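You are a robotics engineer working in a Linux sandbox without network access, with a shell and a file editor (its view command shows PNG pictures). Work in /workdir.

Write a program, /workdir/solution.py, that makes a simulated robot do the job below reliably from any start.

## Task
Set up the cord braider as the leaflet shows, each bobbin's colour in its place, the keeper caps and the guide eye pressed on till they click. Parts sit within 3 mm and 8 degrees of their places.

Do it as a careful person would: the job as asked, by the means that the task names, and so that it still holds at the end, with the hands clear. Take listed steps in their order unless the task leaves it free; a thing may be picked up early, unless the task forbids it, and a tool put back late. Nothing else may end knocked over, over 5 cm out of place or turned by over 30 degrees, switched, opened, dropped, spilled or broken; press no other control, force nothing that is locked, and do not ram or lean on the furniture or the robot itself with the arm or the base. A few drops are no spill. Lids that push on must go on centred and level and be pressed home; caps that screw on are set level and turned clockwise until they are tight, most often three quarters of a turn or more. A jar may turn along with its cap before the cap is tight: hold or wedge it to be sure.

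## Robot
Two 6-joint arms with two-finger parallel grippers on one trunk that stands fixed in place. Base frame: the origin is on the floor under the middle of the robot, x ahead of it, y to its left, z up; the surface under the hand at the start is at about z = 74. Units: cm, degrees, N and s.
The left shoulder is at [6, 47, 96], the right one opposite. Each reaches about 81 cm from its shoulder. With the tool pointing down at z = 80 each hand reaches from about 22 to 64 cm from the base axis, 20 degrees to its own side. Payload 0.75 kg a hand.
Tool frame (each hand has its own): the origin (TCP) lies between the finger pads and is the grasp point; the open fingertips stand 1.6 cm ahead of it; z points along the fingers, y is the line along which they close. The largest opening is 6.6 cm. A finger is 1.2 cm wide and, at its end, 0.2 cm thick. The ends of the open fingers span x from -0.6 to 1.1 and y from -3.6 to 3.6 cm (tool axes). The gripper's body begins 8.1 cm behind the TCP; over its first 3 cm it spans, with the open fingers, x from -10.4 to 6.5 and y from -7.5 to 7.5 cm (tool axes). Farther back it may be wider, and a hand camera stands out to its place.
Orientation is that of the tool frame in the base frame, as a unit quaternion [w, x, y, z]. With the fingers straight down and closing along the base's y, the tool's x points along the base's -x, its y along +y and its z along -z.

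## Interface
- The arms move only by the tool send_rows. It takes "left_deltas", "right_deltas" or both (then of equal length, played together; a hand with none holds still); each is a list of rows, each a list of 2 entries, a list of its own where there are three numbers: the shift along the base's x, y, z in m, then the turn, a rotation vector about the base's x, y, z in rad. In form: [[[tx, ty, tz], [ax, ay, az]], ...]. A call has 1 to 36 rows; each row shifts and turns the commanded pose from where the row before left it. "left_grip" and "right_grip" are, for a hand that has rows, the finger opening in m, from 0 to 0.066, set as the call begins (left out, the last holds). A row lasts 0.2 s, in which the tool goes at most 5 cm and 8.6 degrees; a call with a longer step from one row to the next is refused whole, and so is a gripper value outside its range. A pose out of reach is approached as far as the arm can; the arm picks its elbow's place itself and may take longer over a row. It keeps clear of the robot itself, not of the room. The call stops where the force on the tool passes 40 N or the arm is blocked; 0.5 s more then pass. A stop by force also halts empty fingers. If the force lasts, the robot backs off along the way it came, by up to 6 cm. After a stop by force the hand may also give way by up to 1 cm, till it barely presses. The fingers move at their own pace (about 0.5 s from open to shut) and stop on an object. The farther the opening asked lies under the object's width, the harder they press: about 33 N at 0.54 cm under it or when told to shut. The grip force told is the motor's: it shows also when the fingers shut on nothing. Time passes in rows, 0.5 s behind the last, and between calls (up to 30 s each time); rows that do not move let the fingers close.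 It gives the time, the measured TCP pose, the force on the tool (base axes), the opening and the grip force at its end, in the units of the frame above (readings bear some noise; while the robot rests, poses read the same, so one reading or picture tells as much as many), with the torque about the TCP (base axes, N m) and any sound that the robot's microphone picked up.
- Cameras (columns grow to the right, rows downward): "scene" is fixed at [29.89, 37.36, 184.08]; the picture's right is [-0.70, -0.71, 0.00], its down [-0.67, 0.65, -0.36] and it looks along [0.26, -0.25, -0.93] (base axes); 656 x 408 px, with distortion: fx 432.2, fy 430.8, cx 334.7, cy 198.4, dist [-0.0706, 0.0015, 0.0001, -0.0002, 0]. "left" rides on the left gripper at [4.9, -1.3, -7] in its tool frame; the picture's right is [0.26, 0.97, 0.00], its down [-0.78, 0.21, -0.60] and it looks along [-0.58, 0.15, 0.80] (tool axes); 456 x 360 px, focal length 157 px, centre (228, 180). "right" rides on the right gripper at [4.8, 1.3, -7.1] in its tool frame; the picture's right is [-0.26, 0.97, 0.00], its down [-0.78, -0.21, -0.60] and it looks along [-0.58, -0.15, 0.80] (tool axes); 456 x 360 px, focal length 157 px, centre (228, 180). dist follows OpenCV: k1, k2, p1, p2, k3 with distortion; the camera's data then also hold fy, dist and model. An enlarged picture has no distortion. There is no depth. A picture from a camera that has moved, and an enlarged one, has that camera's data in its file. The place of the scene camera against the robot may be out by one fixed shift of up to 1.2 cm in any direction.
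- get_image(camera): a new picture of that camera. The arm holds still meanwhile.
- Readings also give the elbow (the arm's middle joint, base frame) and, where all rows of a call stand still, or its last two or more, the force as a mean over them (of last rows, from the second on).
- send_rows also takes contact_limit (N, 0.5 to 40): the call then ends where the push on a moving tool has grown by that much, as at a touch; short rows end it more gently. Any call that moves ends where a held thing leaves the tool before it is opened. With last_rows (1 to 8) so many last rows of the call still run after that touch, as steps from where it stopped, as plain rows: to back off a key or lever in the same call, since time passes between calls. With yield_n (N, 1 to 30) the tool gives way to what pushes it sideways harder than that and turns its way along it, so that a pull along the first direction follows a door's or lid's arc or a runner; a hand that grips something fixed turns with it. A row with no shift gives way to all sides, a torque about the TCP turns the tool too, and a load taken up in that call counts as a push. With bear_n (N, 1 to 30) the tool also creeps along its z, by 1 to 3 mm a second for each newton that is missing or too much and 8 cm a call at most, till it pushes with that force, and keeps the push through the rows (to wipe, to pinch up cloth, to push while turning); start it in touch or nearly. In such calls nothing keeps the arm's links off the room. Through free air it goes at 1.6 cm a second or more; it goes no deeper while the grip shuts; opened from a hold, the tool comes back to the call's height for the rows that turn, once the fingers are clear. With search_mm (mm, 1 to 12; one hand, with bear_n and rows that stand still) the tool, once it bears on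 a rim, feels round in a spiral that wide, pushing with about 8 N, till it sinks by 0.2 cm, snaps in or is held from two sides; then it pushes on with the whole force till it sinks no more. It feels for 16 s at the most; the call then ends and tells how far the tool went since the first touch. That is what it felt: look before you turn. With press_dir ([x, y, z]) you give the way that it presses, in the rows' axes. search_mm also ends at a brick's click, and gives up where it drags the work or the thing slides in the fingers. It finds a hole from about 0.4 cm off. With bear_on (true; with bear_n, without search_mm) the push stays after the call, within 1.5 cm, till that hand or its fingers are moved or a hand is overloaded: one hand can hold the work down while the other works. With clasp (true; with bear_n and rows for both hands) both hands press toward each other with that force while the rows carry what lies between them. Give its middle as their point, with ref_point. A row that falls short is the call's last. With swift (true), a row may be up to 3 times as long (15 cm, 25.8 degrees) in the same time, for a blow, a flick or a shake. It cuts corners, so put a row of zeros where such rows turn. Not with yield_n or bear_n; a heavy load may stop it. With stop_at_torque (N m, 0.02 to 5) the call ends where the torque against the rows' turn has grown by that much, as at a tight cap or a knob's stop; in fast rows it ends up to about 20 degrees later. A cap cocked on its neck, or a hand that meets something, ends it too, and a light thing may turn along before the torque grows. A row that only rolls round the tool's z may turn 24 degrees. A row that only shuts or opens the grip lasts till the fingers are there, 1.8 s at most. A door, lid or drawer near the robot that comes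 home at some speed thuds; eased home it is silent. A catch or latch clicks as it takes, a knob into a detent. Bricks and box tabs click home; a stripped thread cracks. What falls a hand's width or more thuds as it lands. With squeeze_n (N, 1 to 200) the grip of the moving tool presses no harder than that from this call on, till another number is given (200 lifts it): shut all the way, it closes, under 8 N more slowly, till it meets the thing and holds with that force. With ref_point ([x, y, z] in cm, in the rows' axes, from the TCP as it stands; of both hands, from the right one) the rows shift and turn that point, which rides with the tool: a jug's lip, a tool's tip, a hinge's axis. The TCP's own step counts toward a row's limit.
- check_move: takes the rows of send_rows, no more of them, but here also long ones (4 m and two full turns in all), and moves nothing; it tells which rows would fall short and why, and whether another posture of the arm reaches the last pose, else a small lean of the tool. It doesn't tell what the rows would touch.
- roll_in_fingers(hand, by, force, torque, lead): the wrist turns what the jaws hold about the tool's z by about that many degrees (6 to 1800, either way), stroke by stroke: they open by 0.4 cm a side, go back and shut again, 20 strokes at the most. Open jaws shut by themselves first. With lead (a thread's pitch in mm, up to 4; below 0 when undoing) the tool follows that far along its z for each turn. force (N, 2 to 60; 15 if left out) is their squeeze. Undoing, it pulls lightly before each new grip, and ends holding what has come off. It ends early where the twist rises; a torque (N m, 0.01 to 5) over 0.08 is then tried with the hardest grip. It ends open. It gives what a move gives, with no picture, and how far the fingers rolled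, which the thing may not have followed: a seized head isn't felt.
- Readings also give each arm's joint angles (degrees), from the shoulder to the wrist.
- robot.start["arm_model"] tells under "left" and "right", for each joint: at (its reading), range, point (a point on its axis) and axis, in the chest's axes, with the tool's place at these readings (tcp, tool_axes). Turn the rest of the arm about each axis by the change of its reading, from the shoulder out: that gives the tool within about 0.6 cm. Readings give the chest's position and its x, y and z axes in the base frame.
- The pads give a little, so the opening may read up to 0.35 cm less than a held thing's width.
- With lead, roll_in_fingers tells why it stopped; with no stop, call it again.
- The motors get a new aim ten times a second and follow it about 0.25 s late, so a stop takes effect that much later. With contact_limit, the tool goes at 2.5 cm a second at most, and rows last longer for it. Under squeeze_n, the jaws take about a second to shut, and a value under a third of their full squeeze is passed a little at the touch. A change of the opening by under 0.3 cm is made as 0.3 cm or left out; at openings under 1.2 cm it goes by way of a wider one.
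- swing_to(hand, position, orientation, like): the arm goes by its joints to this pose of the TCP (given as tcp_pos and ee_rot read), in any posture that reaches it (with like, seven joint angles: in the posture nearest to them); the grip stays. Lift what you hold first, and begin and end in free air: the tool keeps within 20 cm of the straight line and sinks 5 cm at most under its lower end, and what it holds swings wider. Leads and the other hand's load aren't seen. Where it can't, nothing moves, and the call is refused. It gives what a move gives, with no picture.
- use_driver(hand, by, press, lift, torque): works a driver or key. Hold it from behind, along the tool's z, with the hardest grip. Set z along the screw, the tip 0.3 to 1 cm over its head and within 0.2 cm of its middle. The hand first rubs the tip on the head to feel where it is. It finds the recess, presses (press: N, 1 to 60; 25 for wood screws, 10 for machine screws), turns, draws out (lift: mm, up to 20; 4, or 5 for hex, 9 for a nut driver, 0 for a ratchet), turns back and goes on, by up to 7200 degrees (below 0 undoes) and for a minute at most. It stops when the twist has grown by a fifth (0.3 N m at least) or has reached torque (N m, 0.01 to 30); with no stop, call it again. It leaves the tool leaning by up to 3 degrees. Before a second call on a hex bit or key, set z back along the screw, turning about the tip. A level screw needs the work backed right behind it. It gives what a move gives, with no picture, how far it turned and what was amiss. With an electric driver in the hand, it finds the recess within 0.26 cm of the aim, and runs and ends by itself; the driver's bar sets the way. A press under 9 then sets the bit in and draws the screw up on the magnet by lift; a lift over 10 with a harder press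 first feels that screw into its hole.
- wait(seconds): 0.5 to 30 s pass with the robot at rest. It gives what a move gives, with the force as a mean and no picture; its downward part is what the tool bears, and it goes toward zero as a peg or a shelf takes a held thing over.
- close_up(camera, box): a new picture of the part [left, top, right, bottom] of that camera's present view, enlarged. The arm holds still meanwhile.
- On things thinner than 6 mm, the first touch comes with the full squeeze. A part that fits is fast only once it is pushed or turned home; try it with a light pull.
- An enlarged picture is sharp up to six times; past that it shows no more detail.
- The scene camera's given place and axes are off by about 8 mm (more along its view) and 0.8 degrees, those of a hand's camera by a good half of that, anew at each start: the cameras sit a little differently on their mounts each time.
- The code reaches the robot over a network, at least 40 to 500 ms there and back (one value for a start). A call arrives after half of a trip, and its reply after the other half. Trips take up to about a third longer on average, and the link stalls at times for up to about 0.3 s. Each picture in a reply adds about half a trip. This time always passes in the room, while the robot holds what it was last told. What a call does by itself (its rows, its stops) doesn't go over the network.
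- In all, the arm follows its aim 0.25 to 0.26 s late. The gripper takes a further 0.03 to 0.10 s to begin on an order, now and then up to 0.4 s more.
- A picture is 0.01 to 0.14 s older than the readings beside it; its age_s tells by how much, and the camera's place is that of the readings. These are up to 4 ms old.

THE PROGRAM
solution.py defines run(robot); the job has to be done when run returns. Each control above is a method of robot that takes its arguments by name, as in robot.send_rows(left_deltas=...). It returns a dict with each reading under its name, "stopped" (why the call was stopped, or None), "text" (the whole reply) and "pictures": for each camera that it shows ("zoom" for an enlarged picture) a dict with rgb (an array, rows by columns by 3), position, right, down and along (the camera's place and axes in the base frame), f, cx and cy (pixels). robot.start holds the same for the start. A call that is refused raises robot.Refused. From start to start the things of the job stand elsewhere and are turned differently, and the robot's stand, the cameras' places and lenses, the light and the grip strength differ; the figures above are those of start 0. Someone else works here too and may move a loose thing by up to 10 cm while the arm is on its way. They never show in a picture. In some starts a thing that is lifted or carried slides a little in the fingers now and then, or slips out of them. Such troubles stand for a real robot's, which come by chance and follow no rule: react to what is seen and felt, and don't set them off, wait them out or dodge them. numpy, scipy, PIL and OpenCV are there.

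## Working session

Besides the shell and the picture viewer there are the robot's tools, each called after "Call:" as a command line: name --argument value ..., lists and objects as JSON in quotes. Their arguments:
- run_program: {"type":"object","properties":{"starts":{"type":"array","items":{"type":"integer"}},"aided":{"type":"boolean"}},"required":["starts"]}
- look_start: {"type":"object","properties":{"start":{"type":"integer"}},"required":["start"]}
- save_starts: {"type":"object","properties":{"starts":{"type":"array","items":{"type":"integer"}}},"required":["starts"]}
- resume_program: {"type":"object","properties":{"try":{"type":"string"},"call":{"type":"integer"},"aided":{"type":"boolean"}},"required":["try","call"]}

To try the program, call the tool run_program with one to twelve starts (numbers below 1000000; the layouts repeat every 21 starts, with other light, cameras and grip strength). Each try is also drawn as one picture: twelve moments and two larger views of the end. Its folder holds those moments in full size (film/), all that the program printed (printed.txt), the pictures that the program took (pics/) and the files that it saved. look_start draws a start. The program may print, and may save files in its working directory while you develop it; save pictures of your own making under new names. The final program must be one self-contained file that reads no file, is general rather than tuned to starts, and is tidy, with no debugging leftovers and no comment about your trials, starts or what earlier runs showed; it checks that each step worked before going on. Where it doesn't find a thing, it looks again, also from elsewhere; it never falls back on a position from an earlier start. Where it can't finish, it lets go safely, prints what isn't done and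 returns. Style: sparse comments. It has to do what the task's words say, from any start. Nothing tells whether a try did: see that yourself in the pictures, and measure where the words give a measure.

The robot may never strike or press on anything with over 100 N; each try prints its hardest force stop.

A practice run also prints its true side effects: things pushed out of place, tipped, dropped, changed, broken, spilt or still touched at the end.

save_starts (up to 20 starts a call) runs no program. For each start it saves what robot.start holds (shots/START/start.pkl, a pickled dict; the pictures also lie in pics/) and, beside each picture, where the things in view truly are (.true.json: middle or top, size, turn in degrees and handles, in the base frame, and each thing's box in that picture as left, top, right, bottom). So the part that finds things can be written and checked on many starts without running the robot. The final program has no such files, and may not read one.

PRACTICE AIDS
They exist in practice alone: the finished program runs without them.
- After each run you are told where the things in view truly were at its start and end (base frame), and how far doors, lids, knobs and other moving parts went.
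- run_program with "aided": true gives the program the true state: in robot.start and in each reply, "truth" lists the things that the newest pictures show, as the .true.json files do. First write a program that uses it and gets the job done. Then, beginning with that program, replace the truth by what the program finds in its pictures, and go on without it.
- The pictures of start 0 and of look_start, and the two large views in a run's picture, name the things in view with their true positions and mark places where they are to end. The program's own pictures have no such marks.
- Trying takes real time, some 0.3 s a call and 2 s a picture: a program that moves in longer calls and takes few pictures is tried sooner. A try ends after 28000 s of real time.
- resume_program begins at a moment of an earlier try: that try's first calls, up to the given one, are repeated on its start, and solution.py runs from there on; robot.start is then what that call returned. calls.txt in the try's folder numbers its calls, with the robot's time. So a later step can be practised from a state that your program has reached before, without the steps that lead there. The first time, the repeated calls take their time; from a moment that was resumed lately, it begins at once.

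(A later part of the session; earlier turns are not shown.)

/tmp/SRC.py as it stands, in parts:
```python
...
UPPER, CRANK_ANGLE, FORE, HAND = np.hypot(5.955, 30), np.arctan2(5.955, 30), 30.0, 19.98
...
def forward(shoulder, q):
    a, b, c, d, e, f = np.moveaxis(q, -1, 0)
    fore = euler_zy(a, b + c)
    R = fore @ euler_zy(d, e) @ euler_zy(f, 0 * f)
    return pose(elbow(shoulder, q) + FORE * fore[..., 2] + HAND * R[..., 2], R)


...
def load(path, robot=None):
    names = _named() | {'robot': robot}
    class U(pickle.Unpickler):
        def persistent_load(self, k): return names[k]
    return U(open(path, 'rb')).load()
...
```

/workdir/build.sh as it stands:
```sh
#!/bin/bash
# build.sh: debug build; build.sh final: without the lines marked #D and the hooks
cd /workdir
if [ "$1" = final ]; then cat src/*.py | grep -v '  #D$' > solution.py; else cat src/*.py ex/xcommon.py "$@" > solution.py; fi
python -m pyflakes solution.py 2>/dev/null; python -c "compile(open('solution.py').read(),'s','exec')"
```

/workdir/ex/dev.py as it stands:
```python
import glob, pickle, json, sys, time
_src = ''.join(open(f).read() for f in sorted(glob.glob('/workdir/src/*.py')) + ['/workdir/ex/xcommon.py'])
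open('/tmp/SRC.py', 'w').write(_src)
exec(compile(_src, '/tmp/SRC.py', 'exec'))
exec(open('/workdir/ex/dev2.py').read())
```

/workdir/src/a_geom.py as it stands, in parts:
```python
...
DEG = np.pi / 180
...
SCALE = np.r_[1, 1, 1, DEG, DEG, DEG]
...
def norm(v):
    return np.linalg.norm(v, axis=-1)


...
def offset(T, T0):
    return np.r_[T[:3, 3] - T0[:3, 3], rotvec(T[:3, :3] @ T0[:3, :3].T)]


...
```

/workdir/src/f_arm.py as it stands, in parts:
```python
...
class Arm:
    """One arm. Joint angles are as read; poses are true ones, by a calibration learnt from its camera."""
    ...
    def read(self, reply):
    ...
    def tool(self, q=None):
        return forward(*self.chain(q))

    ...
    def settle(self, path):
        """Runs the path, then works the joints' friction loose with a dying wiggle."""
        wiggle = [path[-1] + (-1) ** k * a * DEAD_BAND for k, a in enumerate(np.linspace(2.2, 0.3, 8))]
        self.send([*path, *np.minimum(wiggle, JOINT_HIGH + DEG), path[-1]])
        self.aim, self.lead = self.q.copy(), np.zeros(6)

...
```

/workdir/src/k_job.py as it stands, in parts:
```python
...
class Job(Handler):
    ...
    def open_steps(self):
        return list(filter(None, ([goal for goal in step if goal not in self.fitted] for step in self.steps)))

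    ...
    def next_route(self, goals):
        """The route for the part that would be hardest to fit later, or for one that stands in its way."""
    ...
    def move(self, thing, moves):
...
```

Call:
run_program --starts '[63,67,75,72,77,65]'

```text
start 63: the program ran to its end; ended at 1797 s after 872 calls; force stops 0; side effects: none; picture: runs/021_start63/film.png
truly, at the start (base frame, cm): bobbin carrier middle [35.1, 13.9, 78.7], turned -79.0 degrees; red cord bobbin middle [49.1, -26.9, 76.6], turned 27.0 degrees; bobbin carrier middle [36.2, 28.6, 75.2], turned 150.0 degrees; gold cord bobbin middle [53.5, -36.1, 76.6], turned 138.0 degrees; bobbin carrier middle [63.7, 27.2, 78.7], turned 129.0 degrees; red cord bobbin middle [35.4, -31.9, 76.6], turned 72.0 degrees; bobbin carrier middle [56.3, 30.8, 78.7], turned -125.0 degrees; blue cord bobbin middle [54.9, -8.4, 76.6], turned -37.0 degrees; guide arch middle [65.6, 48.3, 81.4], turned -105.0 degrees; hand crank middle [65.7, -17.1, 78.5], turned -92.0 degrees; keeper cap middle [38.9, -17.5, 74.7], turned -159.0 degrees; keeper cap middle [59.0, -26.9, 74.7], turned 148.0 degrees; keeper cap middle [45.0, -16.9, 74.7], turned -137.0 degrees; keeper cap middle [34.6, -15.3, 74.7], turned -28.0 degrees; ceramic guide eye middle [52.4, -17.6, 74.9], turned 32.0 degrees; carrier holder middle [38.6, 42.1, 75.1], turned -78.0 degrees
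truly, at the end (base frame, cm): bobbin carrier middle [49.5, 12.6, 81.8], turned -91.0 degrees; red cord bobbin middle [58.2, 12.7, 82.8], turned 15.0 degrees; gold cord bobbin middle [49.4, 12.7, 82.8], turned -64.0 degrees; bobbin carrier middle [58.3, 21.4, 81.8], turned -144.0 degrees; red cord bobbin middle [49.4, 21.4, 82.8], turned 91.0 degrees; bobbin carrier middle [49.5, 21.4, 81.8], turned -47.0 degrees; blue cord bobbin middle [58.2, 21.5, 82.8], turned 12.0 degrees; guide arch middle [30.2, 5.8, 75.0], turned 118.0 degrees; hand crank middle [65.7, -17.1, 78.5], turned -92.0 degrees; keeper cap middle [49.5, 21.4, 86.2], turned 165.0 degrees; keeper cap middle [49.5, 12.6, 86.2], turned -146.0 degrees; keeper cap middle [58.3, 12.6, 86.2], turned -75.0 degrees; keeper cap middle [58.3, 21.4, 86.2], turned 19.0 degrees; ceramic guide eye middle [52.4, -17.6, 74.9], turned 32.0 degrees; carrier holder middle [38.6, 42.1, 75.1], turned -78.0 degrees
Stopped: no hand can bring the guide arch to its place. Not done: guide arch, guide eye, crank.
TROUBLE the left hand fell short t 195.6
TROUBLE the keeper cap is not where it was t 996.5
TROUBLE the left hand fell short t 1434.9
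TROUBLE the left hand fell short t 1511.8
TROUBLE the left hand fell short t 1595.3
TROUBLE the guide arch does not go in t 1714.4
TROUBLE the left hand fell short t 1719.4
TROUBLE the guide arch is not where it was put t 1755.7
TROUBLE no hand can bring the guide arch to its place t 1794.8
TROUBLE no hand can bring the guide arch to its place t 1794.8
TROUBLE no hand can bring the guide arch to its place t 1794.8

start 67: the program ran to its end; ended at 1345 s after 605 calls; force stops 0; side effects: none; picture: runs/021_start67/film.png
truly, at the start (base frame, cm): bobbin carrier middle [36.5, 42.0, 78.7], turned 105.0 degrees; red cord bobbin middle [63.7, -42.0, 76.6], turned 27.0 degrees; bobbin carrier middle [67.1, 35.5, 78.7], turned 65.0 degrees; gold cord bobbin middle [63.9, -24.7, 76.6], turned -148.0 degrees; bobbin carrier middle [24.8, 7.6, 78.7], turned -138.0 degrees; red cord bobbin middle [72.7, -28.0, 76.6], turned -33.0 degrees; bobbin carrier middle [32.1, 4.3, 78.7], turned -129.0 degrees; blue cord bobbin middle [33.5, -14.6, 76.6], turned 167.0 degrees; guide arch middle [56.9, 27.8, 81.4], turned -93.0 degrees; hand crank middle [52.7, -31.0, 78.5], turned -100.0 degrees; keeper cap middle [41.9, -37.9, 74.7], turned -87.0 degrees; keeper cap middle [38.6, -25.0, 74.7], turned -1.0 degrees; keeper cap middle [39.0, -20.6, 74.7], turned 136.0 degrees; keeper cap middle [41.6, -48.6, 74.7], turned 92.0 degrees; ceramic guide eye middle [43.5, -11.0, 75.9], turned 150.0 degrees; carrier holder middle [45.2, 29.0, 75.1], turned -90.0 degrees
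truly, at the end (base frame, cm): bobbin carrier middle [44.5, 6.4, 81.8], turned -36.0 degrees; red cord bobbin middle [53.2, -2.4, 82.8], turned 26.0 degrees; bobbin carrier middle [53.3, 6.4, 81.8], turned 66.0 degrees; gold cord bobbin middle [44.4, -2.4, 82.8], turned -118.0 degrees; bobbin carrier middle [53.3, -2.4, 81.8], turned 144.0 degrees; red cord bobbin middle [44.4, 6.3, 82.8], turned 6.0 degrees; bobbin carrier middle [44.5, -2.4, 81.8], turned 131.0 degrees; blue cord bobbin middle [53.3, 6.3, 82.8], turned -163.0 degrees; guide arch middle [48.8, 2.0, 85.5], turned -90.0 degrees; hand crank middle [46.5, -14.4, 80.4], turned -180.0 degrees; keeper cap middle [53.3, 6.4, 86.2], turned 62.0 degrees; keeper cap middle [44.5, 6.4, 86.2], turned -42.0 degrees; keeper cap middle [53.3, -2.4, 86.2], turned 86.0 degrees; keeper cap middle [44.5, -2.4, 86.2], turned 72.0 degrees; ceramic guide eye middle [48.6, 2.0, 92.4], turned 123.0 degrees
The braider is set up.

start 75: the program ran to its end; ended at 1329 s after 696 calls; force stops 1, the hardest at 40 N; side effects: none; picture: runs/021_start75/film.png
truly, at the start (base frame, cm): bobbin carrier middle [30.5, 26.2, 78.7], turned -84.0 degrees; red cord bobbin middle [38.9, -3.4, 76.6], turned 21.0 degrees; bobbin carrier middle [47.7, 34.6, 78.7], turned 103.0 degrees; gold cord bobbin middle [60.4, 14.8, 76.6], turned -62.0 degrees; bobbin carrier middle [55.8, 53.5, 77.4], turned 161.0 degrees; red cord bobbin middle [34.1, 3.6, 76.6], turned 124.0 degrees; bobbin carrier middle [33.6, 36.9, 78.7], turned -52.0 degrees; blue cord bobbin middle [62.2, 5.1, 76.6], turned 177.0 degrees; guide arch middle [62.0, 44.2, 81.4], turned -76.0 degrees; hand crank middle [58.1, -12.3, 78.5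], turned -105.0 degrees; keeper cap middle [53.2, -26.1, 74.7], turned -48.0 degrees; keeper cap middle [49.0, -2.5, 74.7], turned -62.0 degrees; keeper cap middle [41.9, -17.7, 74.7], turned -44.0 degrees; keeper cap middle [22.6, -6.0, 74.7], turned 7.0 degrees; ceramic guide eye middle [44.7, -16.8, 74.9], turned -127.0 degrees; crank holder middle [58.3, -11.3, 75.8], turned -105.0 degrees
truly, at the end (base frame, cm): red cord bobbin middle [44.4, 26.5, 82.8], turned 2.0 degrees; gold cord bobbin middle [44.5, 17.6, 82.8], turned -143.0 degrees; bobbin carrier middle [44.5, 17.6, 81.8], turned -148.0 degrees; red cord bobbin middle [53.2, 17.7, 82.8], turned -173.0 degrees; bobbin carrier middle [44.5, 26.4, 81.8], turned -152.0 degrees; blue cord bobbin middle [53.3, 26.4, 82.8], turned 137.0 degrees; guide arch middle [48.9, 22.0, 85.5], turned -90.0 degrees; hand crank middle [26.1, -6.2, 76.1], turned -32.0 degrees; keeper cap middle [44.5, 17.6, 86.2], turned -9.0 degrees; keeper cap middle [53.3, 26.4, 86.2], turned -23.0 degrees; keeper cap middle [44.5, 26.4, 86.2], turned 58.0 degrees; keeper cap middle [53.3, 17.6, 86.2], turned 158.0 degrees; ceramic guide eye middle [48.9, 22.0, 92.4], turned 173.0 degrees; carrier holder middle [45.6, 51.4, 75.1], turned -88.0 degrees
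Stopped: the right hand fell short. Not done: crank.
TROUBLE the right hand fell short t 1173.6
TROUBLE the right hand fell short t 1217.9
TROUBLE the crank cannot be brought to its place as it is held t 1217.9
TROUBLE the crank cannot be brought to its place as it is held t 1217.9
TROUBLE the crank cannot be brought to its place as it is held t 1217.9
TROUBLE stopped in row 9 (right hand): the force on the tool passed its limit at 40 N (the readings are from after the stop); the commanded pose is now the measured one t 1220.4
TROUBLE the crank cannot be brought to its place as it is held t 1220.4
TROUBLE the crank cannot be brought to its place

start 72: the program ran to its end; ended at 1536 s after 747 calls; force stops 0; side effects: none; picture: runs/021_start72/film.png
truly, at the start (base frame, cm): bobbin carrier middle [25.9, 46.0, 78.7], turned 70.0 degrees; red cord bobbin middle [40.4, -39.5, 76.6], turned -92.0 degrees; bobbin carrier middle [26.8, 21.1, 78.7], turned -159.0 degrees; gold cord bobbin middle [60.5, 14.4, 76.6], turned -48.0 degrees; bobbin carrier middle [47.5, 50.3, 75.2], turned -11.0 degrees; red cord bobbin middle [31.8, 5.5, 76.6], turned 97.0 degrees; bobbin carrier middle [34.4, 15.9, 78.7], turned -49.0 degrees; blue cord bobbin middle [33.4, -8.3, 76.6], turned 13.0 degrees; guide arch middle [58.5, 36.1, 81.4], turned -104.0 degrees; hand crank middle [58.1, -20.0, 78.5], turned -103.0 degrees; keeper cap middle [38.5, -34.0, 74.7], turned 117.0 degrees; keeper cap middle [61.0, -32.7, 74.7], turned -121.0 degrees; keeper cap middle [30.6, -17.1, 74.7], turned 32.0 degrees; keeper cap middle [47.6, -36.0, 74.7], turned -108.0 degrees; ceramic guide eye middle [52.4, -2.6, 75.9], turned 62.0 degrees; carrier holder middle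 [43.5, 37.6, 75.1], turned -94.0 degrees
truly, at the end (base frame, cm): red cord bobbin middle [44.4, 16.5, 82.8], turned -104.0 degrees; bobbin carrier middle [53.3, 16.4, 81.8], turned -168.0 degrees; gold cord bobbin middle [44.5, 7.6, 82.8], turned -168.0 degrees; bobbin carrier middle [53.3, 7.6, 81.8], turned -23.0 degrees; red cord bobbin middle [53.2, 7.7, 82.8], turned 77.0 degrees; blue cord bobbin middle [53.2, 16.4, 82.8], turned 23.0 degrees; guide arch middle [51.2, 40.6, 78.1], turned -101.0 degrees; hand crank middle [58.1, -20.0, 78.5], turned -103.0 degrees; keeper cap middle [53.3, 7.6, 86.2], turned -122.0 degrees; keeper cap middle [44.5, 7.6, 86.2], turned -100.0 degrees; keeper cap middle [53.3, 16.4, 86.2], turned 72.0 degrees; keeper cap middle [44.5, 16.4, 86.2], turned 24.0 degrees; ceramic guide eye middle [52.4, -2.6, 75.9], turned 62.0 degrees; carrier holder middle [43.5, 37.6, 75.1], turned -94.0 degrees
Stopped: no hand can bring the guide arch to its place. Not done: guide arch, guide eye, crank.
TROUBLE the red bobbin is not where it was t 473.6
TROUBLE the left hand fell short t 1149.0
TROUBLE the guide arch does not go in t 1269.9
TROUBLE stopped in row 18 (left hand): the arm was blocked (hand on the other arm); the commanded pose is now the measured one t 1304.3
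TROUBLE the left hand fell short t 1322.3
TROUBLE the left hand fell short t 1332.6
TROUBLE there is nowhere to leave the guide arch t 1339.5
TROUBLE the guide arch is not where it was put t 1399.6
TROUBLE no hand can bring the guide arch to its place t 1530.2
TROUBLE no hand can bring the guide arch to its place t 1530.2

start 77: the program ran to its end; ended at 1213 s after 507 calls; force stops 4, the hardest at 46 N; side effects: none; picture: runs/021_start77/film.png
truly, at the start (base frame, cm): bobbin carrier middle [34.2, 30.0, 78.7], turned -134.0 degrees; red cord bobbin middle [64.5, -4.7, 76.6], turned 94.0 degrees; bobbin carrier middle [65.3, 8.6, 78.7], turned -23.0 degrees; gold cord bobbin middle [69.1, -32.8, 76.6], turned 152.0 degrees; bobbin carrier middle [35.6, 12.6, 78.7], turned 122.0 degrees; red cord bobbin middle [38.8, -27.7, 76.6], turned -35.0 degrees; bobbin carrier middle [28.4, 42.4, 78.7], turned -45.0 degrees; blue cord bobbin middle [46.6, -48.1, 76.6], turned 7.0 degrees; guide arch middle [58.9, 29.6, 81.4], turned -73.0 degrees; hand crank middle [54.7, -28.2, 78.5], turned -78.0 degrees; keeper cap middle [50.1, -43.2, 74.7], turned 177.0 degrees; keeper cap middle [47.2, -54.3, 74.7], turned -32.0 degrees; keeper cap middle [36.8, -17.0, 74.7], turned 46.0 degrees; keeper cap middle [64.2, -16.0, 74.7], turned 54.0 degrees; ceramic guide eye middle [43.5, -13.1, 75.9], turned -7.0 degrees; carrier holder middle [45.2, 29.0, 75.1], turned -90.0 degrees
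truly, at the end (base frame, cm): bobbin carrier middle [44.5, -2.4, 81.8], turned -98.0 degrees; red cord bobbin middle [61.8, 2.7, 76.6], turned 94.0 degrees; bobbin carrier middle [53.3, -2.4, 81.8], turned -72.0 degrees; gold cord bobbin middle [69.1, -32.8, 76.6], turned 152.0 degrees; bobbin carrier middle [53.3, 6.5, 81.8], turned 165.0 degrees; red cord bobbin middle [38.8, -27.7, 76.6], turned -35.0 degrees; bobbin carrier middle [44.5, 6.5, 81.8], turned -134.0 degrees; blue cord bobbin middle [46.6, -48.1, 76.6], turned 7.0 degrees; guide arch middle [58.9, 29.6, 81.4], turned -73.0 degrees; hand crank middle [54.7, -28.2, 78.5], turned -78.0 degrees; keeper cap middle [50.1, -43.2, 74.7], turned 177.0 degrees; keeper cap middle [47.2, -54.3, 74.7], turned -32.0 degrees; keeper cap middle [36.8, -17.0, 74.7], turned 46.0 degrees; keeper cap middle [64.2, -16.0, 74.7], turned 54.0 degrees; ceramic guide eye middle [43.5, -13.1, 75.9], turned -7.0 degrees
Stopped: stopped in row 2 (left hand): the force on the tool passed its limit at 46 N (the readings are from after the stop); the commanded pose is now the measured one. Not done: blue bobbin, red bobbin, red bobbin, gold bobbin, keeper cap, keeper cap, keeper cap, keeper cap, guide arch, guide eye, crank.
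TROUBLE the red bobbin is not where it was t 498.2
TROUBLE stopped in row 4 (left hand): the force on the tool passed its limit at 40 N (the readings are from after the stop); the commanded pose is now the measured one t 670.9
TROUBLE stopped in row 4 (left hand): the force on the tool passed its limit at 41 N (the readings are from after the stop); the commanded pose is now the measured one t 840.6
TROUBLE the left hand fell short t 865.7
TROUBLE stopped in row 6 (left hand): the force on the tool passed its limit at 40 N (the readings are from after the stop); the commanded pose is now the m

start 65: the program ran to its end; ended at 1060 s after 558 calls; force stops 0; side effects: none; picture: runs/021_start65/film.png
truly, at the start (base frame, cm): bobbin carrier middle [38.6, 13.4, 78.7], turned -134.0 degrees; red cord bobbin middle [31.3, -27.7, 76.6], turned 133.0 degrees; bobbin carrier middle [63.2, 0.2, 78.7], turned 110.0 degrees; gold cord bobbin middle [38.4, -38.0, 76.6], turned -170.0 degrees; bobbin carrier middle [34.7, -6.4, 78.7], turned 122.0 degrees; red cord bobbin middle [41.6, -27.3, 76.6], turned -151.0 degrees; bobbin carrier middle [38.4, 36.7, 78.7], turned -58.0 degrees; blue cord bobbin middle [37.8, -49.0, 76.6], turned 159.0 degrees; guide arch middle [61.6, 27.2, 81.4], turned -108.0 degrees; hand crank middle [56.9, -35.2, 78.5], turned -94.0 degrees; keeper cap middle [66.1, -18.5, 74.7], turned -92.0 degrees; keeper cap middle [50.2, -56.1, 74.7], turned 38.0 degrees; keeper cap middle [47.8, -37.8, 74.7], turned -84.0 degrees; keeper cap middle [61.7, -23.4, 74.7], turned -67.0 degrees; ceramic guide eye middle [62.9, -10.1, 74.9], turned -155.0 degrees; carrier holder middle [45.2, 24.0, 75.1], turned -90.0 degrees
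truly, at the end (base frame, cm): bobbin carrier middle [53.3, 1.4, 81.8], turned -90.0 degrees; red cord bobbin middle [53.2, -7.4, 82.8], turned 75.0 degrees; bobbin carrier middle [53.3, -7.4, 81.8], turned 81.0 degrees; gold cord bobbin middle [44.4, -7.4, 82.8], turned -121.0 degrees; bobbin carrier middle [44.5, -7.4, 81.8], turned 42.0 degrees; red cord bobbin middle [44.4, 1.3, 82.8], turned 169.0 degrees; bobbin carrier middle [44.5, 1.4, 81.8], turned -150.0 degrees; blue cord bobbin middle [53.2, 1.3, 82.8], turned 128.0 degrees; guide arch middle [48.9, -3.0, 85.5], turned -90.0 degrees; hand crank middle [46.5, -19.4, 80.4], turned 180.0 degrees; keeper cap middle [44.5, 1.4, 86.2], turned 69.0 degrees; keeper cap middle [44.5, -7.4, 86.2], turned -63.0 degrees; keeper cap middle [53.3, -7.4, 86.2], turned -56.0 degrees; ceramic guide eye middle [48.9, -3.0, 92.4], turned -133.0 degrees
The braider is set up.
TROUBLE the red bobbin has been moved t 475.2
```

```bash
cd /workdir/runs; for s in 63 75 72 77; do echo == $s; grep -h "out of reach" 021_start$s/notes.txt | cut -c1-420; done
```

```text
== 63
  TEXT ['left hand out of reach, approached as far as the arm can: row 28 (row 28: the arm is stretched; short by 0.3 cm and 3.0 degrees)'] F [-3.4, 0.6, 0.5] [0.1, 0.0, -0.8] call 73
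  TEXT ['left hand out of reach, approached as far as the arm can: row 27 (row 27: the arm is stretched; short by 0.6 cm and 3.0 degrees)'] F [-2.9, 0.4, -2.2] [-1.0, 0.3, 0.1] call 678
  TEXT ['left hand out of reach, approached as far as the arm can: row 23 (row 23: the arm is stretched; short by 0.9 cm and 4.0 degrees)'] F [-3.2, 1.1, -3.3] [-0.5, -0.7, -0.3] call 717
  TEXT ['left hand out of reach, approached as far as the arm can: row 26 (row 26: the arm is stretched; short by 1.2 cm and 7.0 degrees)'] F [-1.8, 1.1, -1.9] [0.1, -0.1, 0.0] call 760
  TEXT ['left hand out of reach, approached as far as the arm can: row 21 (row 21: the arm is stretched; short by 1.3 cm and 3.0 degrees)'] F [4.1, -5.0, -0.1] [0.6, -1.7, 0.5] call 830
== 75
  TEXT ['right hand out of reach, approached as far as the arm can: row 18 (row 18: the arm is stretched; short by 1.8 cm and 3.0 degrees)'] F [2.9, 2.0, 1.3] [-5.7, -2.7, -0.5] call 611
  TEXT ['right hand out of reach, approached as far as the arm can: row 16 (row 16: the arm is stretched; short by 0.4 cm and 4.0 degrees)'] F [0.8, 0.9, 0.1] [-12.5, -8.8, -7.1] call 633
  TEXT ['right hand out of reach, approached as far as the arm can: row 8 (row 8: the arm is stretched; short by 0.4 cm and 4.0 degrees)', 'stops so far: 1, the hardest at 40 N', 'stopped in row 9 (right hand): the force on the tool passed its limit at 40 N (the readings are from after the stop); the comma F [0.3, 0.5, 0.4] [8.5, 5.2, -0.7] call 634
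  TEXT ['right hand out of reach, approached as far as the arm can: row 27 (row 27: the arm is stretched; short by 3.7 cm and 8.0 degrees)', 'stops so far: 1, the hardest at 40 N'] F [-0.5, 0.4, -0.4] [-3.2, -2.0, 0.4] call 691
  TEXT ['right hand out of reach, approached as far as the arm can: row 22 (row 22: the arm is stretched; short by 1.1 cm and 1.0 degrees)', 'stops so far: 1, the hardest at 40 N'] F [0.0, -0.1, -0.1] [-3.9, -2.7, 1.2] call 695
== 72
  TEXT ['left hand out of reach, approached as far as the arm can: row 21 (row 21: the arm is stretched; short by 0.6 cm and 4.0 degrees)'] F [-1.4, 0.5, -1.8] [0.8, -0.8, 0.2] call 561
  TEXT ['left hand out of reach, approached as far as the arm can: row 17 (row 17: the arm would meet the other arm; short by 0.4 cm and 1.0 degrees)', 'stops so far: 1', 'stopped in row 18 (left hand): the arm was blocked (hand on the other arm); the commanded pose is now the measured one'] F [2.4, -1.3, -0.9] [-2.4, -2.0, -0.3] call 649
  TEXT ['left hand out of reach, approached as far as the arm can: row 14 (row 14: the arm would meet the other arm; short by 0.8 cm and 0.0 degrees)', 'the right forearm leant on something, up to 20 N', 'stops so far: 1'] F [0.8, 3.2, 13.8] [1.6, 1.1, -4.5] call 651
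  TEXT ['left hand out of reach, approached as far as the arm can: row 10 (row 10: the arm would meet the other arm; short by 0.4 cm and 1.0 degrees)', 'the right forearm leant on something, up to 5 N', 'stops so far: 1'] F [-2.6, 4.7, -4.5] [0.0, 0.3, -2.9] call 654
== 77
  TEXT ['left hand out of reach, approached as far as the arm can: row 15 (row 15: the arm is stretched; short by 1.9 cm and 4.0 degrees)', 'stops so far: 2, the hardest at 41 N'] F [1.7, -0.4, 0.9] [0.7, 0.3, -0.2] call 358
```

```bash
cd /workdir/runs && ls 021_start63 | grep -v dbg | tr '\n' ' '; sed -n 72,75p 021_start63/calls.txt | cut -c1-500; grep -n -B12 -A6 "call 73$" 021_start63/notes.txt | cut -c1-200;  grep -n -B14 -A6 "call 678$" 021_start63/notes.txt | cut -c1-200
```

```text
calls.txt ck113.pkl ck143.pkl ck171.pkl ck228.pkl ck291.pkl ck356.pkl ck38.pkl ck419.pkl ck462.pkl ck525.pkl ck586.pkl ck619.pkl ck660.pkl ck698.pkl ck71.pkl ck746.pkl ck75.pkl ck870.pkl ck871.pkl ck872.pkl film film.png look0.jpg look1.jpg look2.jpg look3.jpg look4.jpg notes.txt pics printed.txt raw.pkl rawlook0.jpg rawlook0.pkl rawlook1.jpg rawlook1.pkl rawlook2.jpg rawlook2.pkl rawlook3.jpg rawlook3.pkl rawlook4.jpg rawlook4.pkl solution.py 72 189.1 s send_rows
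73 195.6 s send_rows
74 199.9 s send_rows
75 200.2 s get_image
28- held #5 0.73 137 [-0.04 -0.01 -0.06  0.04 -0.41  0.05] gap 0.67
29-   creep [ 0.13 -0.14  3.65] rot 1.0 aim [-0.21 -0.14 -1.05] F [-2.95  3.32  1.22] gap 0.67
30-   creep [ 0.17 -0.19  3.17] rot 1.2 aim [-0.31  0.01 -1.48] F [-1.53  1.6   1.36] gap 0.68
31-   creep [-0.02 -0.02  2.05] rot 0.2 aim [-0.26 -0.01 -1.22] F [-2.77  3.7   0.99] gap 0.68
32-   enter [-0.01 -0.07  0.75] rot 0.5 aim [-0.1   0.05 -1.34] F [-2.23  3.65  2.62] gap 0.68
33-   home [ 0.06  0.04 -0.32] rot 0.5 aim [-0.19 -0.05 -1.38] F [-1.88  3.86  2.26] gap 0.68
34-   relaxed [ 0.07  0.03 -0.33] rot 0.5 aim [-0.19 -0.05 -0.67] F [ 2.32  1.49 -1.36] gap 0.68
35- base 0.95 434 [ 0.    0.02 -0.01  0.07 -0.05 -0.05]
36- sight #6 0.85 318 own 0.97 [ 0.03  0.04 -0.06 -0.1   0.   -0.01]
37-CK 71
38-cost 5.7
39-left carrier [63.88 26.52 73.98] -> [58.37 20.84 77.  ] lean 12 t 177.1
40:  TEXT ['left hand out of reach, approached as far as the arm can: row 28 (row 28: the arm is stretched; short by 0.3 cm and 3.0 degrees)'] F [-3.4, 0.6, 0.5] [0.1, 0.0, -0.8] call 73
41-TROUBLE the left hand fell short t 195.6
42-CK 75
43-cost 6.0
44-left carrier [63.88 26.52 73.98] -> [58.37 20.84 77.  ] lean 8 t 199.9
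45- sight #7 0.86 266 own 0.99 [-0.05 -0.02 -0.02  0.23  0.25 -0.05]
46-    go [-0.29  0.21 -0.98  0.41  1.05  0.12]
505- sight #125 0.97 209 own 0.96 [-0.12 -0.18  0.31 -0.01  0.   -0.35]
506-    go [ 0.15  0.09 -0.65  0.43  0.45 -0.29]
507-    go [-0.05 -0.04 -0.11 -0.17  0.4   0.07]
508- sight #126 0.98 292 own 0.96 [-0.01 -0.04 -0.01 -0.02  0.    0.07]
509-    go [ 0.01 -0.03  0.18 -0.13  0.06  0.13]
510- sight #127 0.98 282 own 0.96 [-0.03  0.01  0.04 -0.04  0.01  0.01]
511-    go [-0.08 -0.05 -0.32  0.01  0.41  0.04]
512-    go [-0.03 -0.02 -0.27  0.11  0.37 -0.09]
513-    go [ 0.    0.03 -0.21  0.24  0.17  0.06]
514-    go [ 0.19 -0.04  0.27 -0.03 -0.57 -0.15]
515-    go [-0.12  0.01  0.01 -0.08  0.15  0.1 ]
516- at grasp [ 0.12 -0.01 -0.01  0.08 -0.15 -0.1 ]
517- gap 2.75 2.95
518- held #128 0.97 261 [ 0.   -0.03  0.05 -0.04 -0.07  0.04] gap 2.75
519:  TEXT ['left hand out of reach, approached as far as the arm can: row 27 (row 27: the arm is stretched; short by 0.6 cm and 3.0 degrees)'] F [-2.9, 0.4, -2.2] [-1.0, 0.3, 0.1] call 678
520-TROUBLE the left hand fell short t 1434.9
521- base 0.87 70 [-0.01  0.03  0.04  0.03 -0.08 -0.11]
522- held #129 0.95 260 [-0.01 -0.   -0.02 -0.02 -0.06  0.02] gap 2.75
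523- base 1.00 41 [-0.06 -0.04  0.02 -0.15  0.6  -0.35]
524- held #130 0.95 261 [-0.01  0.01  0.01 -0.02 -0.1   0.02] gap 2.75
525-   creep [-0.07 -0.1   4.68] rot 0.3 aim [-0.03  0.32 -0.48] F [ 2.93 -0.85 -3.  ] gap 2.75
```

```bash
cd /workdir && cat > ex/t16.py <<'E'
exec(open('/workdir/ex/dev.py').read())
job=load('/workdir/runs/021_start63/ck71.pkl')
class Stop(Exception): pass
def send(self,path,gap=None):
    if len(path)>4:
        print(self.name,'aim',(self.aim/DEG).round())
        for i,q in enumerate(path): print(i+1,(q/DEG).round(),norm(forward(self.shoulder,q)[:3,3]-HAND*forward(self.shoulder,q)[:3,2]-self.shoulder).round(1)) if i%3==0 or 24<i<30 else 0
        raise Stop
Arm.send=send
def note(*a): pass
c,t,m=job.next_route(job.open_steps()[0])
try: job.move(t,m)
except Stop: pass
E
python ex/t16.py; head -c 1500 runs/021_start63/pics/$(ls runs/021_start63/pics | grep json | sed -n 40p); ls runs/021_start63/pics | sed -n 36,44p
```

```text
left aim [-48.  45.  76.  71.  48.  77.]
1 [-48.  42.  75.  68.  49.  82.] 51.5
4 [-47.  40.  72.  63.  52.  82.] 52.2
7 [-44.  41.  67.  57.  56.  67.] 53.4
10 [-41.  43.  63.  50.  60.  52.] 54.6
13 [-38.  45.  58.  44.  64.  37.] 55.6
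16 [-35.  46.  53.  37.  68.  22.] 56.5
19 [-32.  48.  49.  31.  72.   7.] 57.4
22 [-29.  49.  44.  24.  76.  -8.] 58.1
25 [-26.  51.  39.  18.  80. -22.] 58.8
26 [-25.  51.  38.  15.  81. -27.] 59.0
27 [-24.  52.  36.  13.  82. -32.] 59.2
28 [-23.  53.  35.  11.  83. -37.] 59.3
29 [-22.  53.  33.   9.  85. -42.] 59.5
30 [-22.  53.  33.   9.  85. -42.] 59.5
31 [-22.  54.  37.   9.  80. -43.] 59.1
34 [-21.  57.  40.   9.  76. -43.] 58.7
37 [-22.  54.  41.   9.  75. -44.] 58.5
40 [-22.  56.  40.   9.  75. -43.] 58.6
{"position": [17.45, 18.73, 185.14], "right": [-0.2107, -0.9775, 0.0], "down": [-0.9397, 0.2026, -0.2754], "along": [0.2692, -0.058, -0.9613], "f": 433.3, "cx": 334.7, "cy": 198.4, "fy": 431.9, "dist": [-0.0706, 0.0015, 0.0001, -0.0002, 0], "model": "radial", "age_s": 0.026}021_zoom.png
024_zoom.json
024_zoom.png
027_zoom.json
027_zoom.png
031_zoom.json
031_zoom.png
032_zoom.json
032_zoom.png
```

```bash
cd /workdir && cat > ex/x20.py <<'E'
def run(robot):
    job = load('/workdir/runs/021_start63/ck71.pkl', robot); arm = job.arms[0]
    class Stop(Exception): pass
    real = Arm.send; got = []
    def send(self, path, gap=None):
        if len(path) > 4: got.extend(path); raise Stop
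        real(self, path, gap)
    Arm.send = send
    c, t, m = job.next_route(job.open_steps()[0])
    try: job.move(t, m)
    except Stop: pass
    Arm.send = real
    def rows(path):
        P = forward(arm.shoulder, np.array([arm.aim, *path])); return [[(d[:3] / 100).tolist(), d[3:].tolist()] for d in [offset(b, a) for a, b in zip(P, P[1:])]]
    for p in (got[:30], got[29:30], got[:27]):
        r = robot.check_move(left_deltas=rows(p)); print([l for l in r['text'].split('\n') if 'truth' not in l][:4])
    for a, b in ((0, 10), (10, 20), (20, 24), (24, 26), (26, 27), (27, 28), (28, 29)):
        try: arm.send(got[a:b] + [got[b - 1]] * 3)
        except Trouble as e: print(e)
        print(b, (got[b - 1] / DEG).round(1), (arm.q / DEG).round(1), offset(arm.tool(), arm.tool(got[b - 1])) / SCALE)
    for dz in (0, 0):
        T = forward(arm.shoulder, got[15]); x, y, z, w = Rotation.from_matrix(T[:3, :3]).as_quat()
        r = robot.swing_to(hand='left', position=T[:3, 3].tolist(), orientation=[w, x, y, z]); print([l for l in r['text'].split('\n') if not l.startswith(('left_', 'right_', 'chest'))])
        arm.read(r); arm.aim = got[15].copy(); print((got[15] / DEG).round(1), (arm.q / DEG).round(1))
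        arm.settle([got[15]]); print((arm.q / DEG).round(1))
E
./build.sh ex/x20.py
```

```text
(no output)
```

Call:
resume_program --try "021_start63" --call 71

```text
start 63: the program ran to its end; ended at 210 s after 15 calls; force stops 0; side effects: none; picture: runs/022_start63/film.png
truly, at the start (base frame, cm): bobbin carrier middle [35.1, 13.9, 78.7], turned -79.0 degrees; red cord bobbin middle [49.1, -26.9, 76.6], turned 27.0 degrees; bobbin carrier middle [36.2, 28.6, 75.2], turned 150.0 degrees; gold cord bobbin middle [53.5, -36.1, 76.6], turned 138.0 degrees; bobbin carrier middle [63.7, 27.2, 78.7], turned 129.0 degrees; red cord bobbin middle [35.4, -31.9, 76.6], turned 72.0 degrees; bobbin carrier middle [56.3, 30.8, 78.7], turned -125.0 degrees; blue cord bobbin middle [54.9, -8.4, 76.6], turned -37.0 degrees; guide arch middle [65.6, 48.3, 81.4], turned -105.0 degrees; hand crank middle [65.7, -17.1, 78.5], turned -92.0 degrees; keeper cap middle [38.9, -17.5, 74.7], turned -159.0 degrees; keeper cap middle [59.0, -26.9, 74.7], turned 148.0 degrees; keeper cap middle [45.0, -16.9, 74.7], turned -137.0 degrees; keeper cap middle [34.6, -15.3, 74.7], turned -28.0 degrees; ceramic guide eye middle [52.4, -17.6, 74.9], turned 32.0 degrees; carrier holder middle [38.6, 42.1, 75.1], turned -78.0 degrees
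truly, at the end (base frame, cm): bobbin carrier middle [35.1, 13.9, 78.7], turned -79.0 degrees; red cord bobbin middle [49.1, -26.9, 76.6], turned 27.0 degrees; bobbin carrier middle [58.3, 12.6, 81.8], turned -1.0 degrees; gold cord bobbin middle [53.5, -36.1, 76.6], turned 138.0 degrees; bobbin carrier middle [63.7, 27.2, 78.7], turned 129.0 degrees; red cord bobbin middle [35.4, -31.9, 76.6], turned 72.0 degrees; bobbin carrier middle [56.3, 30.8, 78.7], turned -125.0 degrees; blue cord bobbin middle [54.9, -8.4, 76.6], turned -37.0 degrees; guide arch middle [65.6, 48.3, 81.4], turned -105.0 degrees; hand crank middle [65.7, -17.1, 78.5], turned -92.0 degrees; keeper cap middle [38.9, -17.5, 74.7], turned -159.0 degrees; keeper cap middle [59.0, -26.9, 74.7], turned 148.0 degrees; keeper cap middle [45.0, -16.9, 74.7], turned -137.0 degrees; keeper cap middle [34.6, -15.3, 74.7], turned -28.0 degrees; ceramic guide eye middle [52.4, -17.6, 74.9], turned 32.0 degrees; leaflet middle [84.4, 25.3, 87.3], turned -96.0 degrees
['left hand would fall short: row 29 (row 29: the arm is stretched; short by 0.4 cm and 7.0 degrees; no clear posture reaches the last pose from here; it does with the tool turned by [-6.0, -14.0, -2.0] degrees about the base axes)']
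['left hand would fall short: row 1 (row 1: joint 6 at its end (1 is at the shoulder); short by 11.5 cm and 110.0 degrees; no clear posture reaches the last pose from here; it does with the tool turned by [-6.0, -14.0, -2.0] degrees about the base axes)']
['every row is in reach']
10 [-40.6  43.   62.8  50.1  59.8  52. ] [-41.3  44.   60.   50.4  62.3  52.7] [ 0.03 -0.46  0.62  1.   -0.44  0.65]
20 [-30.7  48.3  47.1  28.4  72.9   2.4] [-31.4  52.1  38.7  28.8  80.    3.6] [-0.04 -0.46  0.61  1.88  1.41  1.44]
24 [-26.7  50.4  40.9  19.7  78.2 -17.5] [-27.3  56.3  28.1  20.   87.9 -15.8] [-0.05 -0.46  0.69  1.71  2.27  1.  ]
26 [-24.7  51.5  37.8  15.3  80.8 -27.4] [-25.1  60.5  18.7  15.3  93.7 -25.6] [ 0.08 -0.49  0.65  1.14  2.58  1.06]
27 [-23.7  52.   36.2  13.2  82.1 -32.3] [-24.2  61.1  17.   13.2  95.1 -31. ] [-0.04 -0.49  0.61  1.1   2.61  1.  ]
the left hand fell short
28 [-22.7  52.5  34.6  11.   83.5 -37.3] [-24.1  62.3  14.3  12.8  96.6 -31.6] [-0.16 -0.87  0.59  3.42  2.26 -4.21]
refused: row 1 steps farther than a row can; nothing moved
29 [-21.7  53.   33.1   8.8  84.8 -42.3] [-24.1  62.3  14.3  12.8  96.6 -31.6] [ -0.24  -1.19   0.44   6.18   1.63 -10.2 ]
['time_s: 203.7']
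[-34.6  46.2  53.4  37.   67.7  22.3] [-34.5  48.6  53.3  36.6  68.   22.1]
[-34.5  47.7  53.8  36.8  67.5  22.4]
['time_s: 207.4']
[-34.6  46.2  53.4  37.   67.7  22.3] [-34.5  47.7  53.8  36.8  67.7  22.4]
[-34.5  47.8  54.1  36.9  67.6  22.2]
```

```bash
cd /workdir/runs && grep -v "^    go\|creep" 021_start77/notes.txt | sed -n '/red bobbin is not where/,$p' | cut -c1-190 | head -70
```

```text
TROUBLE the red bobbin is not where it was t 498.2
LOOK 8 missing ['guide eye'] tipped [] t 509.4
LOOK 9 missing ['guide eye'] tipped [] t 527.1
LOOK 10 missing ['guide eye'] tipped [] t 544.3
LOOK 11 missing ['guide eye'] tipped [] t 562.0
LOOK 12 missing ['guide eye'] tipped [] t 576.8
LOOK 13 missing ['guide eye'] tipped [] t 590.2
LOOK 14 missing ['guide eye'] tipped [] t 604.6
LOOK 15 missing ['guide eye'] tipped [] t 622.0
CK 257
cost 22.6
left red bobbin [61.61  2.98 74.01] -> [26.   -5.98 74.  ] lean 45 t 632.4
 sight #26 0.92 363 own 0.79 [ 0.03  0.07 -0.01  0.55  0.2  -0.16]
 sight #27 0.87 365 own 0.75 [ 0.03  0.04  0.01 -0.08  0.04 -0.2 ]
  TEXT ['stops so far: 1, the hardest at 40 N', 'stopped in row 4 (left hand): the force on the tool passed its limit at 40 N (the readings are from after the stop); the commanded pose is no
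TROUBLE stopped in row 4 (left hand): the force on the tool passed its limit at 40 N (the readings are from after the stop); the commanded pose is now the measured one t 670.9
  TEXT ['stops so far: 1, the hardest at 40 N'] F [0.7, -0.8, -1.4] [0.0, -0.5, -0.3] call 273
  TEXT ['stops so far: 1, the hardest at 40 N'] F [3.2, 1.0, 1.6] [0.3, -0.4, 0.3] call 274
LOOK 16 missing ['guide eye'] tipped [] t 680.3
  TEXT ['stops so far: 1, the hardest at 40 N'] F [8.1, -0.8, 0.7] [-0.2, -0.1, -0.2] call 285
LOOK 17 missing ['guide eye'] tipped [] t 697.4
  TEXT ['stops so far: 1, the hardest at 40 N'] F [3.7, 1.4, 2.5] [0.1, -0.4, 0.3] call 291
  TEXT ['stops so far: 1, the hardest at 40 N'] F [3.6, 1.0, 1.0] [1.5, -0.8, -1.3] call 292
LOOK 18 missing ['guide eye'] tipped [] t 714.5
  TEXT ['stops so far: 1, the hardest at 40 N'] F [1.2, 0.4, 0.5] [0.3, -0.4, -2.1] call 297
  TEXT ['stops so far: 1, the hardest at 40 N'] F [-4.2, 0.6, -0.8] [0.1, -0.6, -0.9] call 298
LOOK 19 missing ['guide eye'] tipped [] t 731.1
  TEXT ['stops so far: 1, the hardest at 40 N'] F [2.8, 1.4, 1.3] [0.7, -0.7, -1.3] call 302
  TEXT ['stops so far: 1, the hardest at 40 N'] F [6.7, -0.1, -0.5] [1.3, -1.3, 0.5] call 303
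LOOK 20 missing ['guide eye'] tipped [] t 747.1
  TEXT ['stops so far: 1, the hardest at 40 N'] F [3.5, 1.4, 2.0] [0.8, 0.1, -0.7] call 307
  TEXT ['stops so far: 1, the hardest at 40 N'] F [3.2, -2.9, -0.8] [0.6, -0.1, -0.6] call 308
LOOK 21 missing ['guide eye'] tipped [] t 760.5
  TEXT ['stops so far: 1, the hardest at 40 N'] F [3.9, 2.3, 1.5] [0.3, 0.6, -0.4] call 312
  TEXT ['stops so far: 1, the hardest at 40 N'] F [2.5, 2.0, 0.5] [2.7, 1.4, 0.6] call 313
LOOK 22 missing ['guide eye'] tipped [] t 775.1
  TEXT ['stops so far: 1, the hardest at 40 N'] F [2.2, 0.8, 1.2] [3.4, -1.7, 2.5] call 321
  TEXT ['stops so far: 1, the hardest at 40 N'] F [1.7, -0.2, 0.0] [-1.9, -1.4, -1.1] call 322
LOOK 23 missing ['guide eye'] tipped [] t 792.1
  TEXT ['stops so far: 1, the hardest at 40 N'] F [0.9, 0.6, 0.0] [2.6, -3.0, 2.1] call 329
CK 329
cost 23.1
left red bobbin [61.61  2.98 74.01] -> [26.    9.02 74.  ] lean 41 t 802.2
  TEXT ['stops so far: 1, the hardest at 40 N'] F [0.9, 0.8, 0.3] [1.6, -1.7, 0.4] call 330
  TEXT ['stops so far: 1, the hardest at 40 N'] F [-2.7, 1.1, -0.7] [0.6, -1.2, -0.1] call 331
  TEXT ['stops so far: 1, the hardest at 40 N'] F [7.3, -4.9, -0.6] [1.7, -0.4, 0.8] call 332
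 sight #28 0.98 248 own 0.93 [ 0.04 -0.11  0.12 -1.24  0.16 -0.26]
  TEXT ['stops so far: 1, the hardest at 40 N'] F [-4.7, 2.7, 1.3] [0.9, 0.1, 0.9] call 335
  TEXT ['stops so far: 1, the hardest at 40 N'] F [-5.7, 3.6, 7.6] [0.9, -0.5, 0.4] call 336
  TEXT ['stops so far: 1, the hardest at 40 N'] F [8.0, -4.7, 11.6] [0.6, -0.3, 0.7] call 337
  TEXT ['stops so far: 1, the hardest at 40 N'] F [-0.4, -1.4, 14.0] [0.6, -0.5, -0.5] call 338
  TEXT ['stops so far: 1, the hardest at 40 N'] F [-4.1, 1.7, 14.7] [-0.2, -0.4, 0.4] call 339
  TEXT ['stops so far: 1, the hardest at 40 N'] F [3.5, -4.2, 15.8] [-0.1, -0.6, -0.3] call 340
 sight #29 0.94 255 own 0.89 [ 0.03  0.08 -0.1   0.18  0.27 -0.25]
  TEXT ['stops so far: 1, the hardest at 40 N'] F [-3.3, 2.2, 13.2] [0.3, 0.4, -0.7] call 342
  TEXT ['stops so far: 1, the hardest at 40 N'] F [-1.7, 0.7, 27.0] [-0.3, -0.3, -0.2] call 343
  TEXT ['stops so far: 1, the hardest at 40 N'] F [0.9, -2.2, 36.6] [-0.6, -1.0, 0.1] call 344
  TEXT ['stops so far: 2, the hardest at 41 N', 'stopped in row 4 (left hand): the force on the tool passed its limit at 41 N (the readings are from after the stop); the commanded pose is no
TROUBLE stopped in row 4 (left hand): the force on the tool passed its limit at 41 N (the readings are from after the stop); the commanded pose is now the measured one t 840.6
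  TEXT ['stops so far: 2, the hardest at 41 N'] F [-1.0, 1.2, -1.1] [-0.3, -0.6, -1.1] call 346
  TEXT ['stops so far: 2, the hardest at 41 N'] F [2.6, 1.9, 1.0] [-0.5, -0.7, -0.1] call 347
LOOK 24 missing ['guide eye'] tipped [] t 850.4
  TEXT ['left hand out of reach, approached as far as the arm can: row 15 (row 15: the arm is stretched; short by 1.9 cm and 4.0 degrees)', 'stops so far: 2, the hardest at 41 N'] F [1.7, -0
TROUBLE the left hand fell short t 865.7
  TEXT ['stops so far: 2, the hardest at 41 N'] F [3.4, 1.5, 1.5] [-0.2, -1.5, 1.0] call 359
LOOK 25 missing ['guide eye'] tipped [] t 870.1
  TEXT ['stops so far: 2, the hardest at 41 N'] F [8.0, -0.6, -0.8] [0.7, -0.5, 0.3] call 370
LOOK 26 missing ['guide eye'] tipped [] t 887.8
  TEXT ['stops so far: 2, the hardest at 41 N'] F [3.2, 1.4, 3.1] [0.6, -0.3, -0.1] call 377
  TEXT ['stops so far: 2, the hardest at 41 N'] F [2.8, 1.4, 1.3] [2.9, -1.2, -0.1] call 378
```

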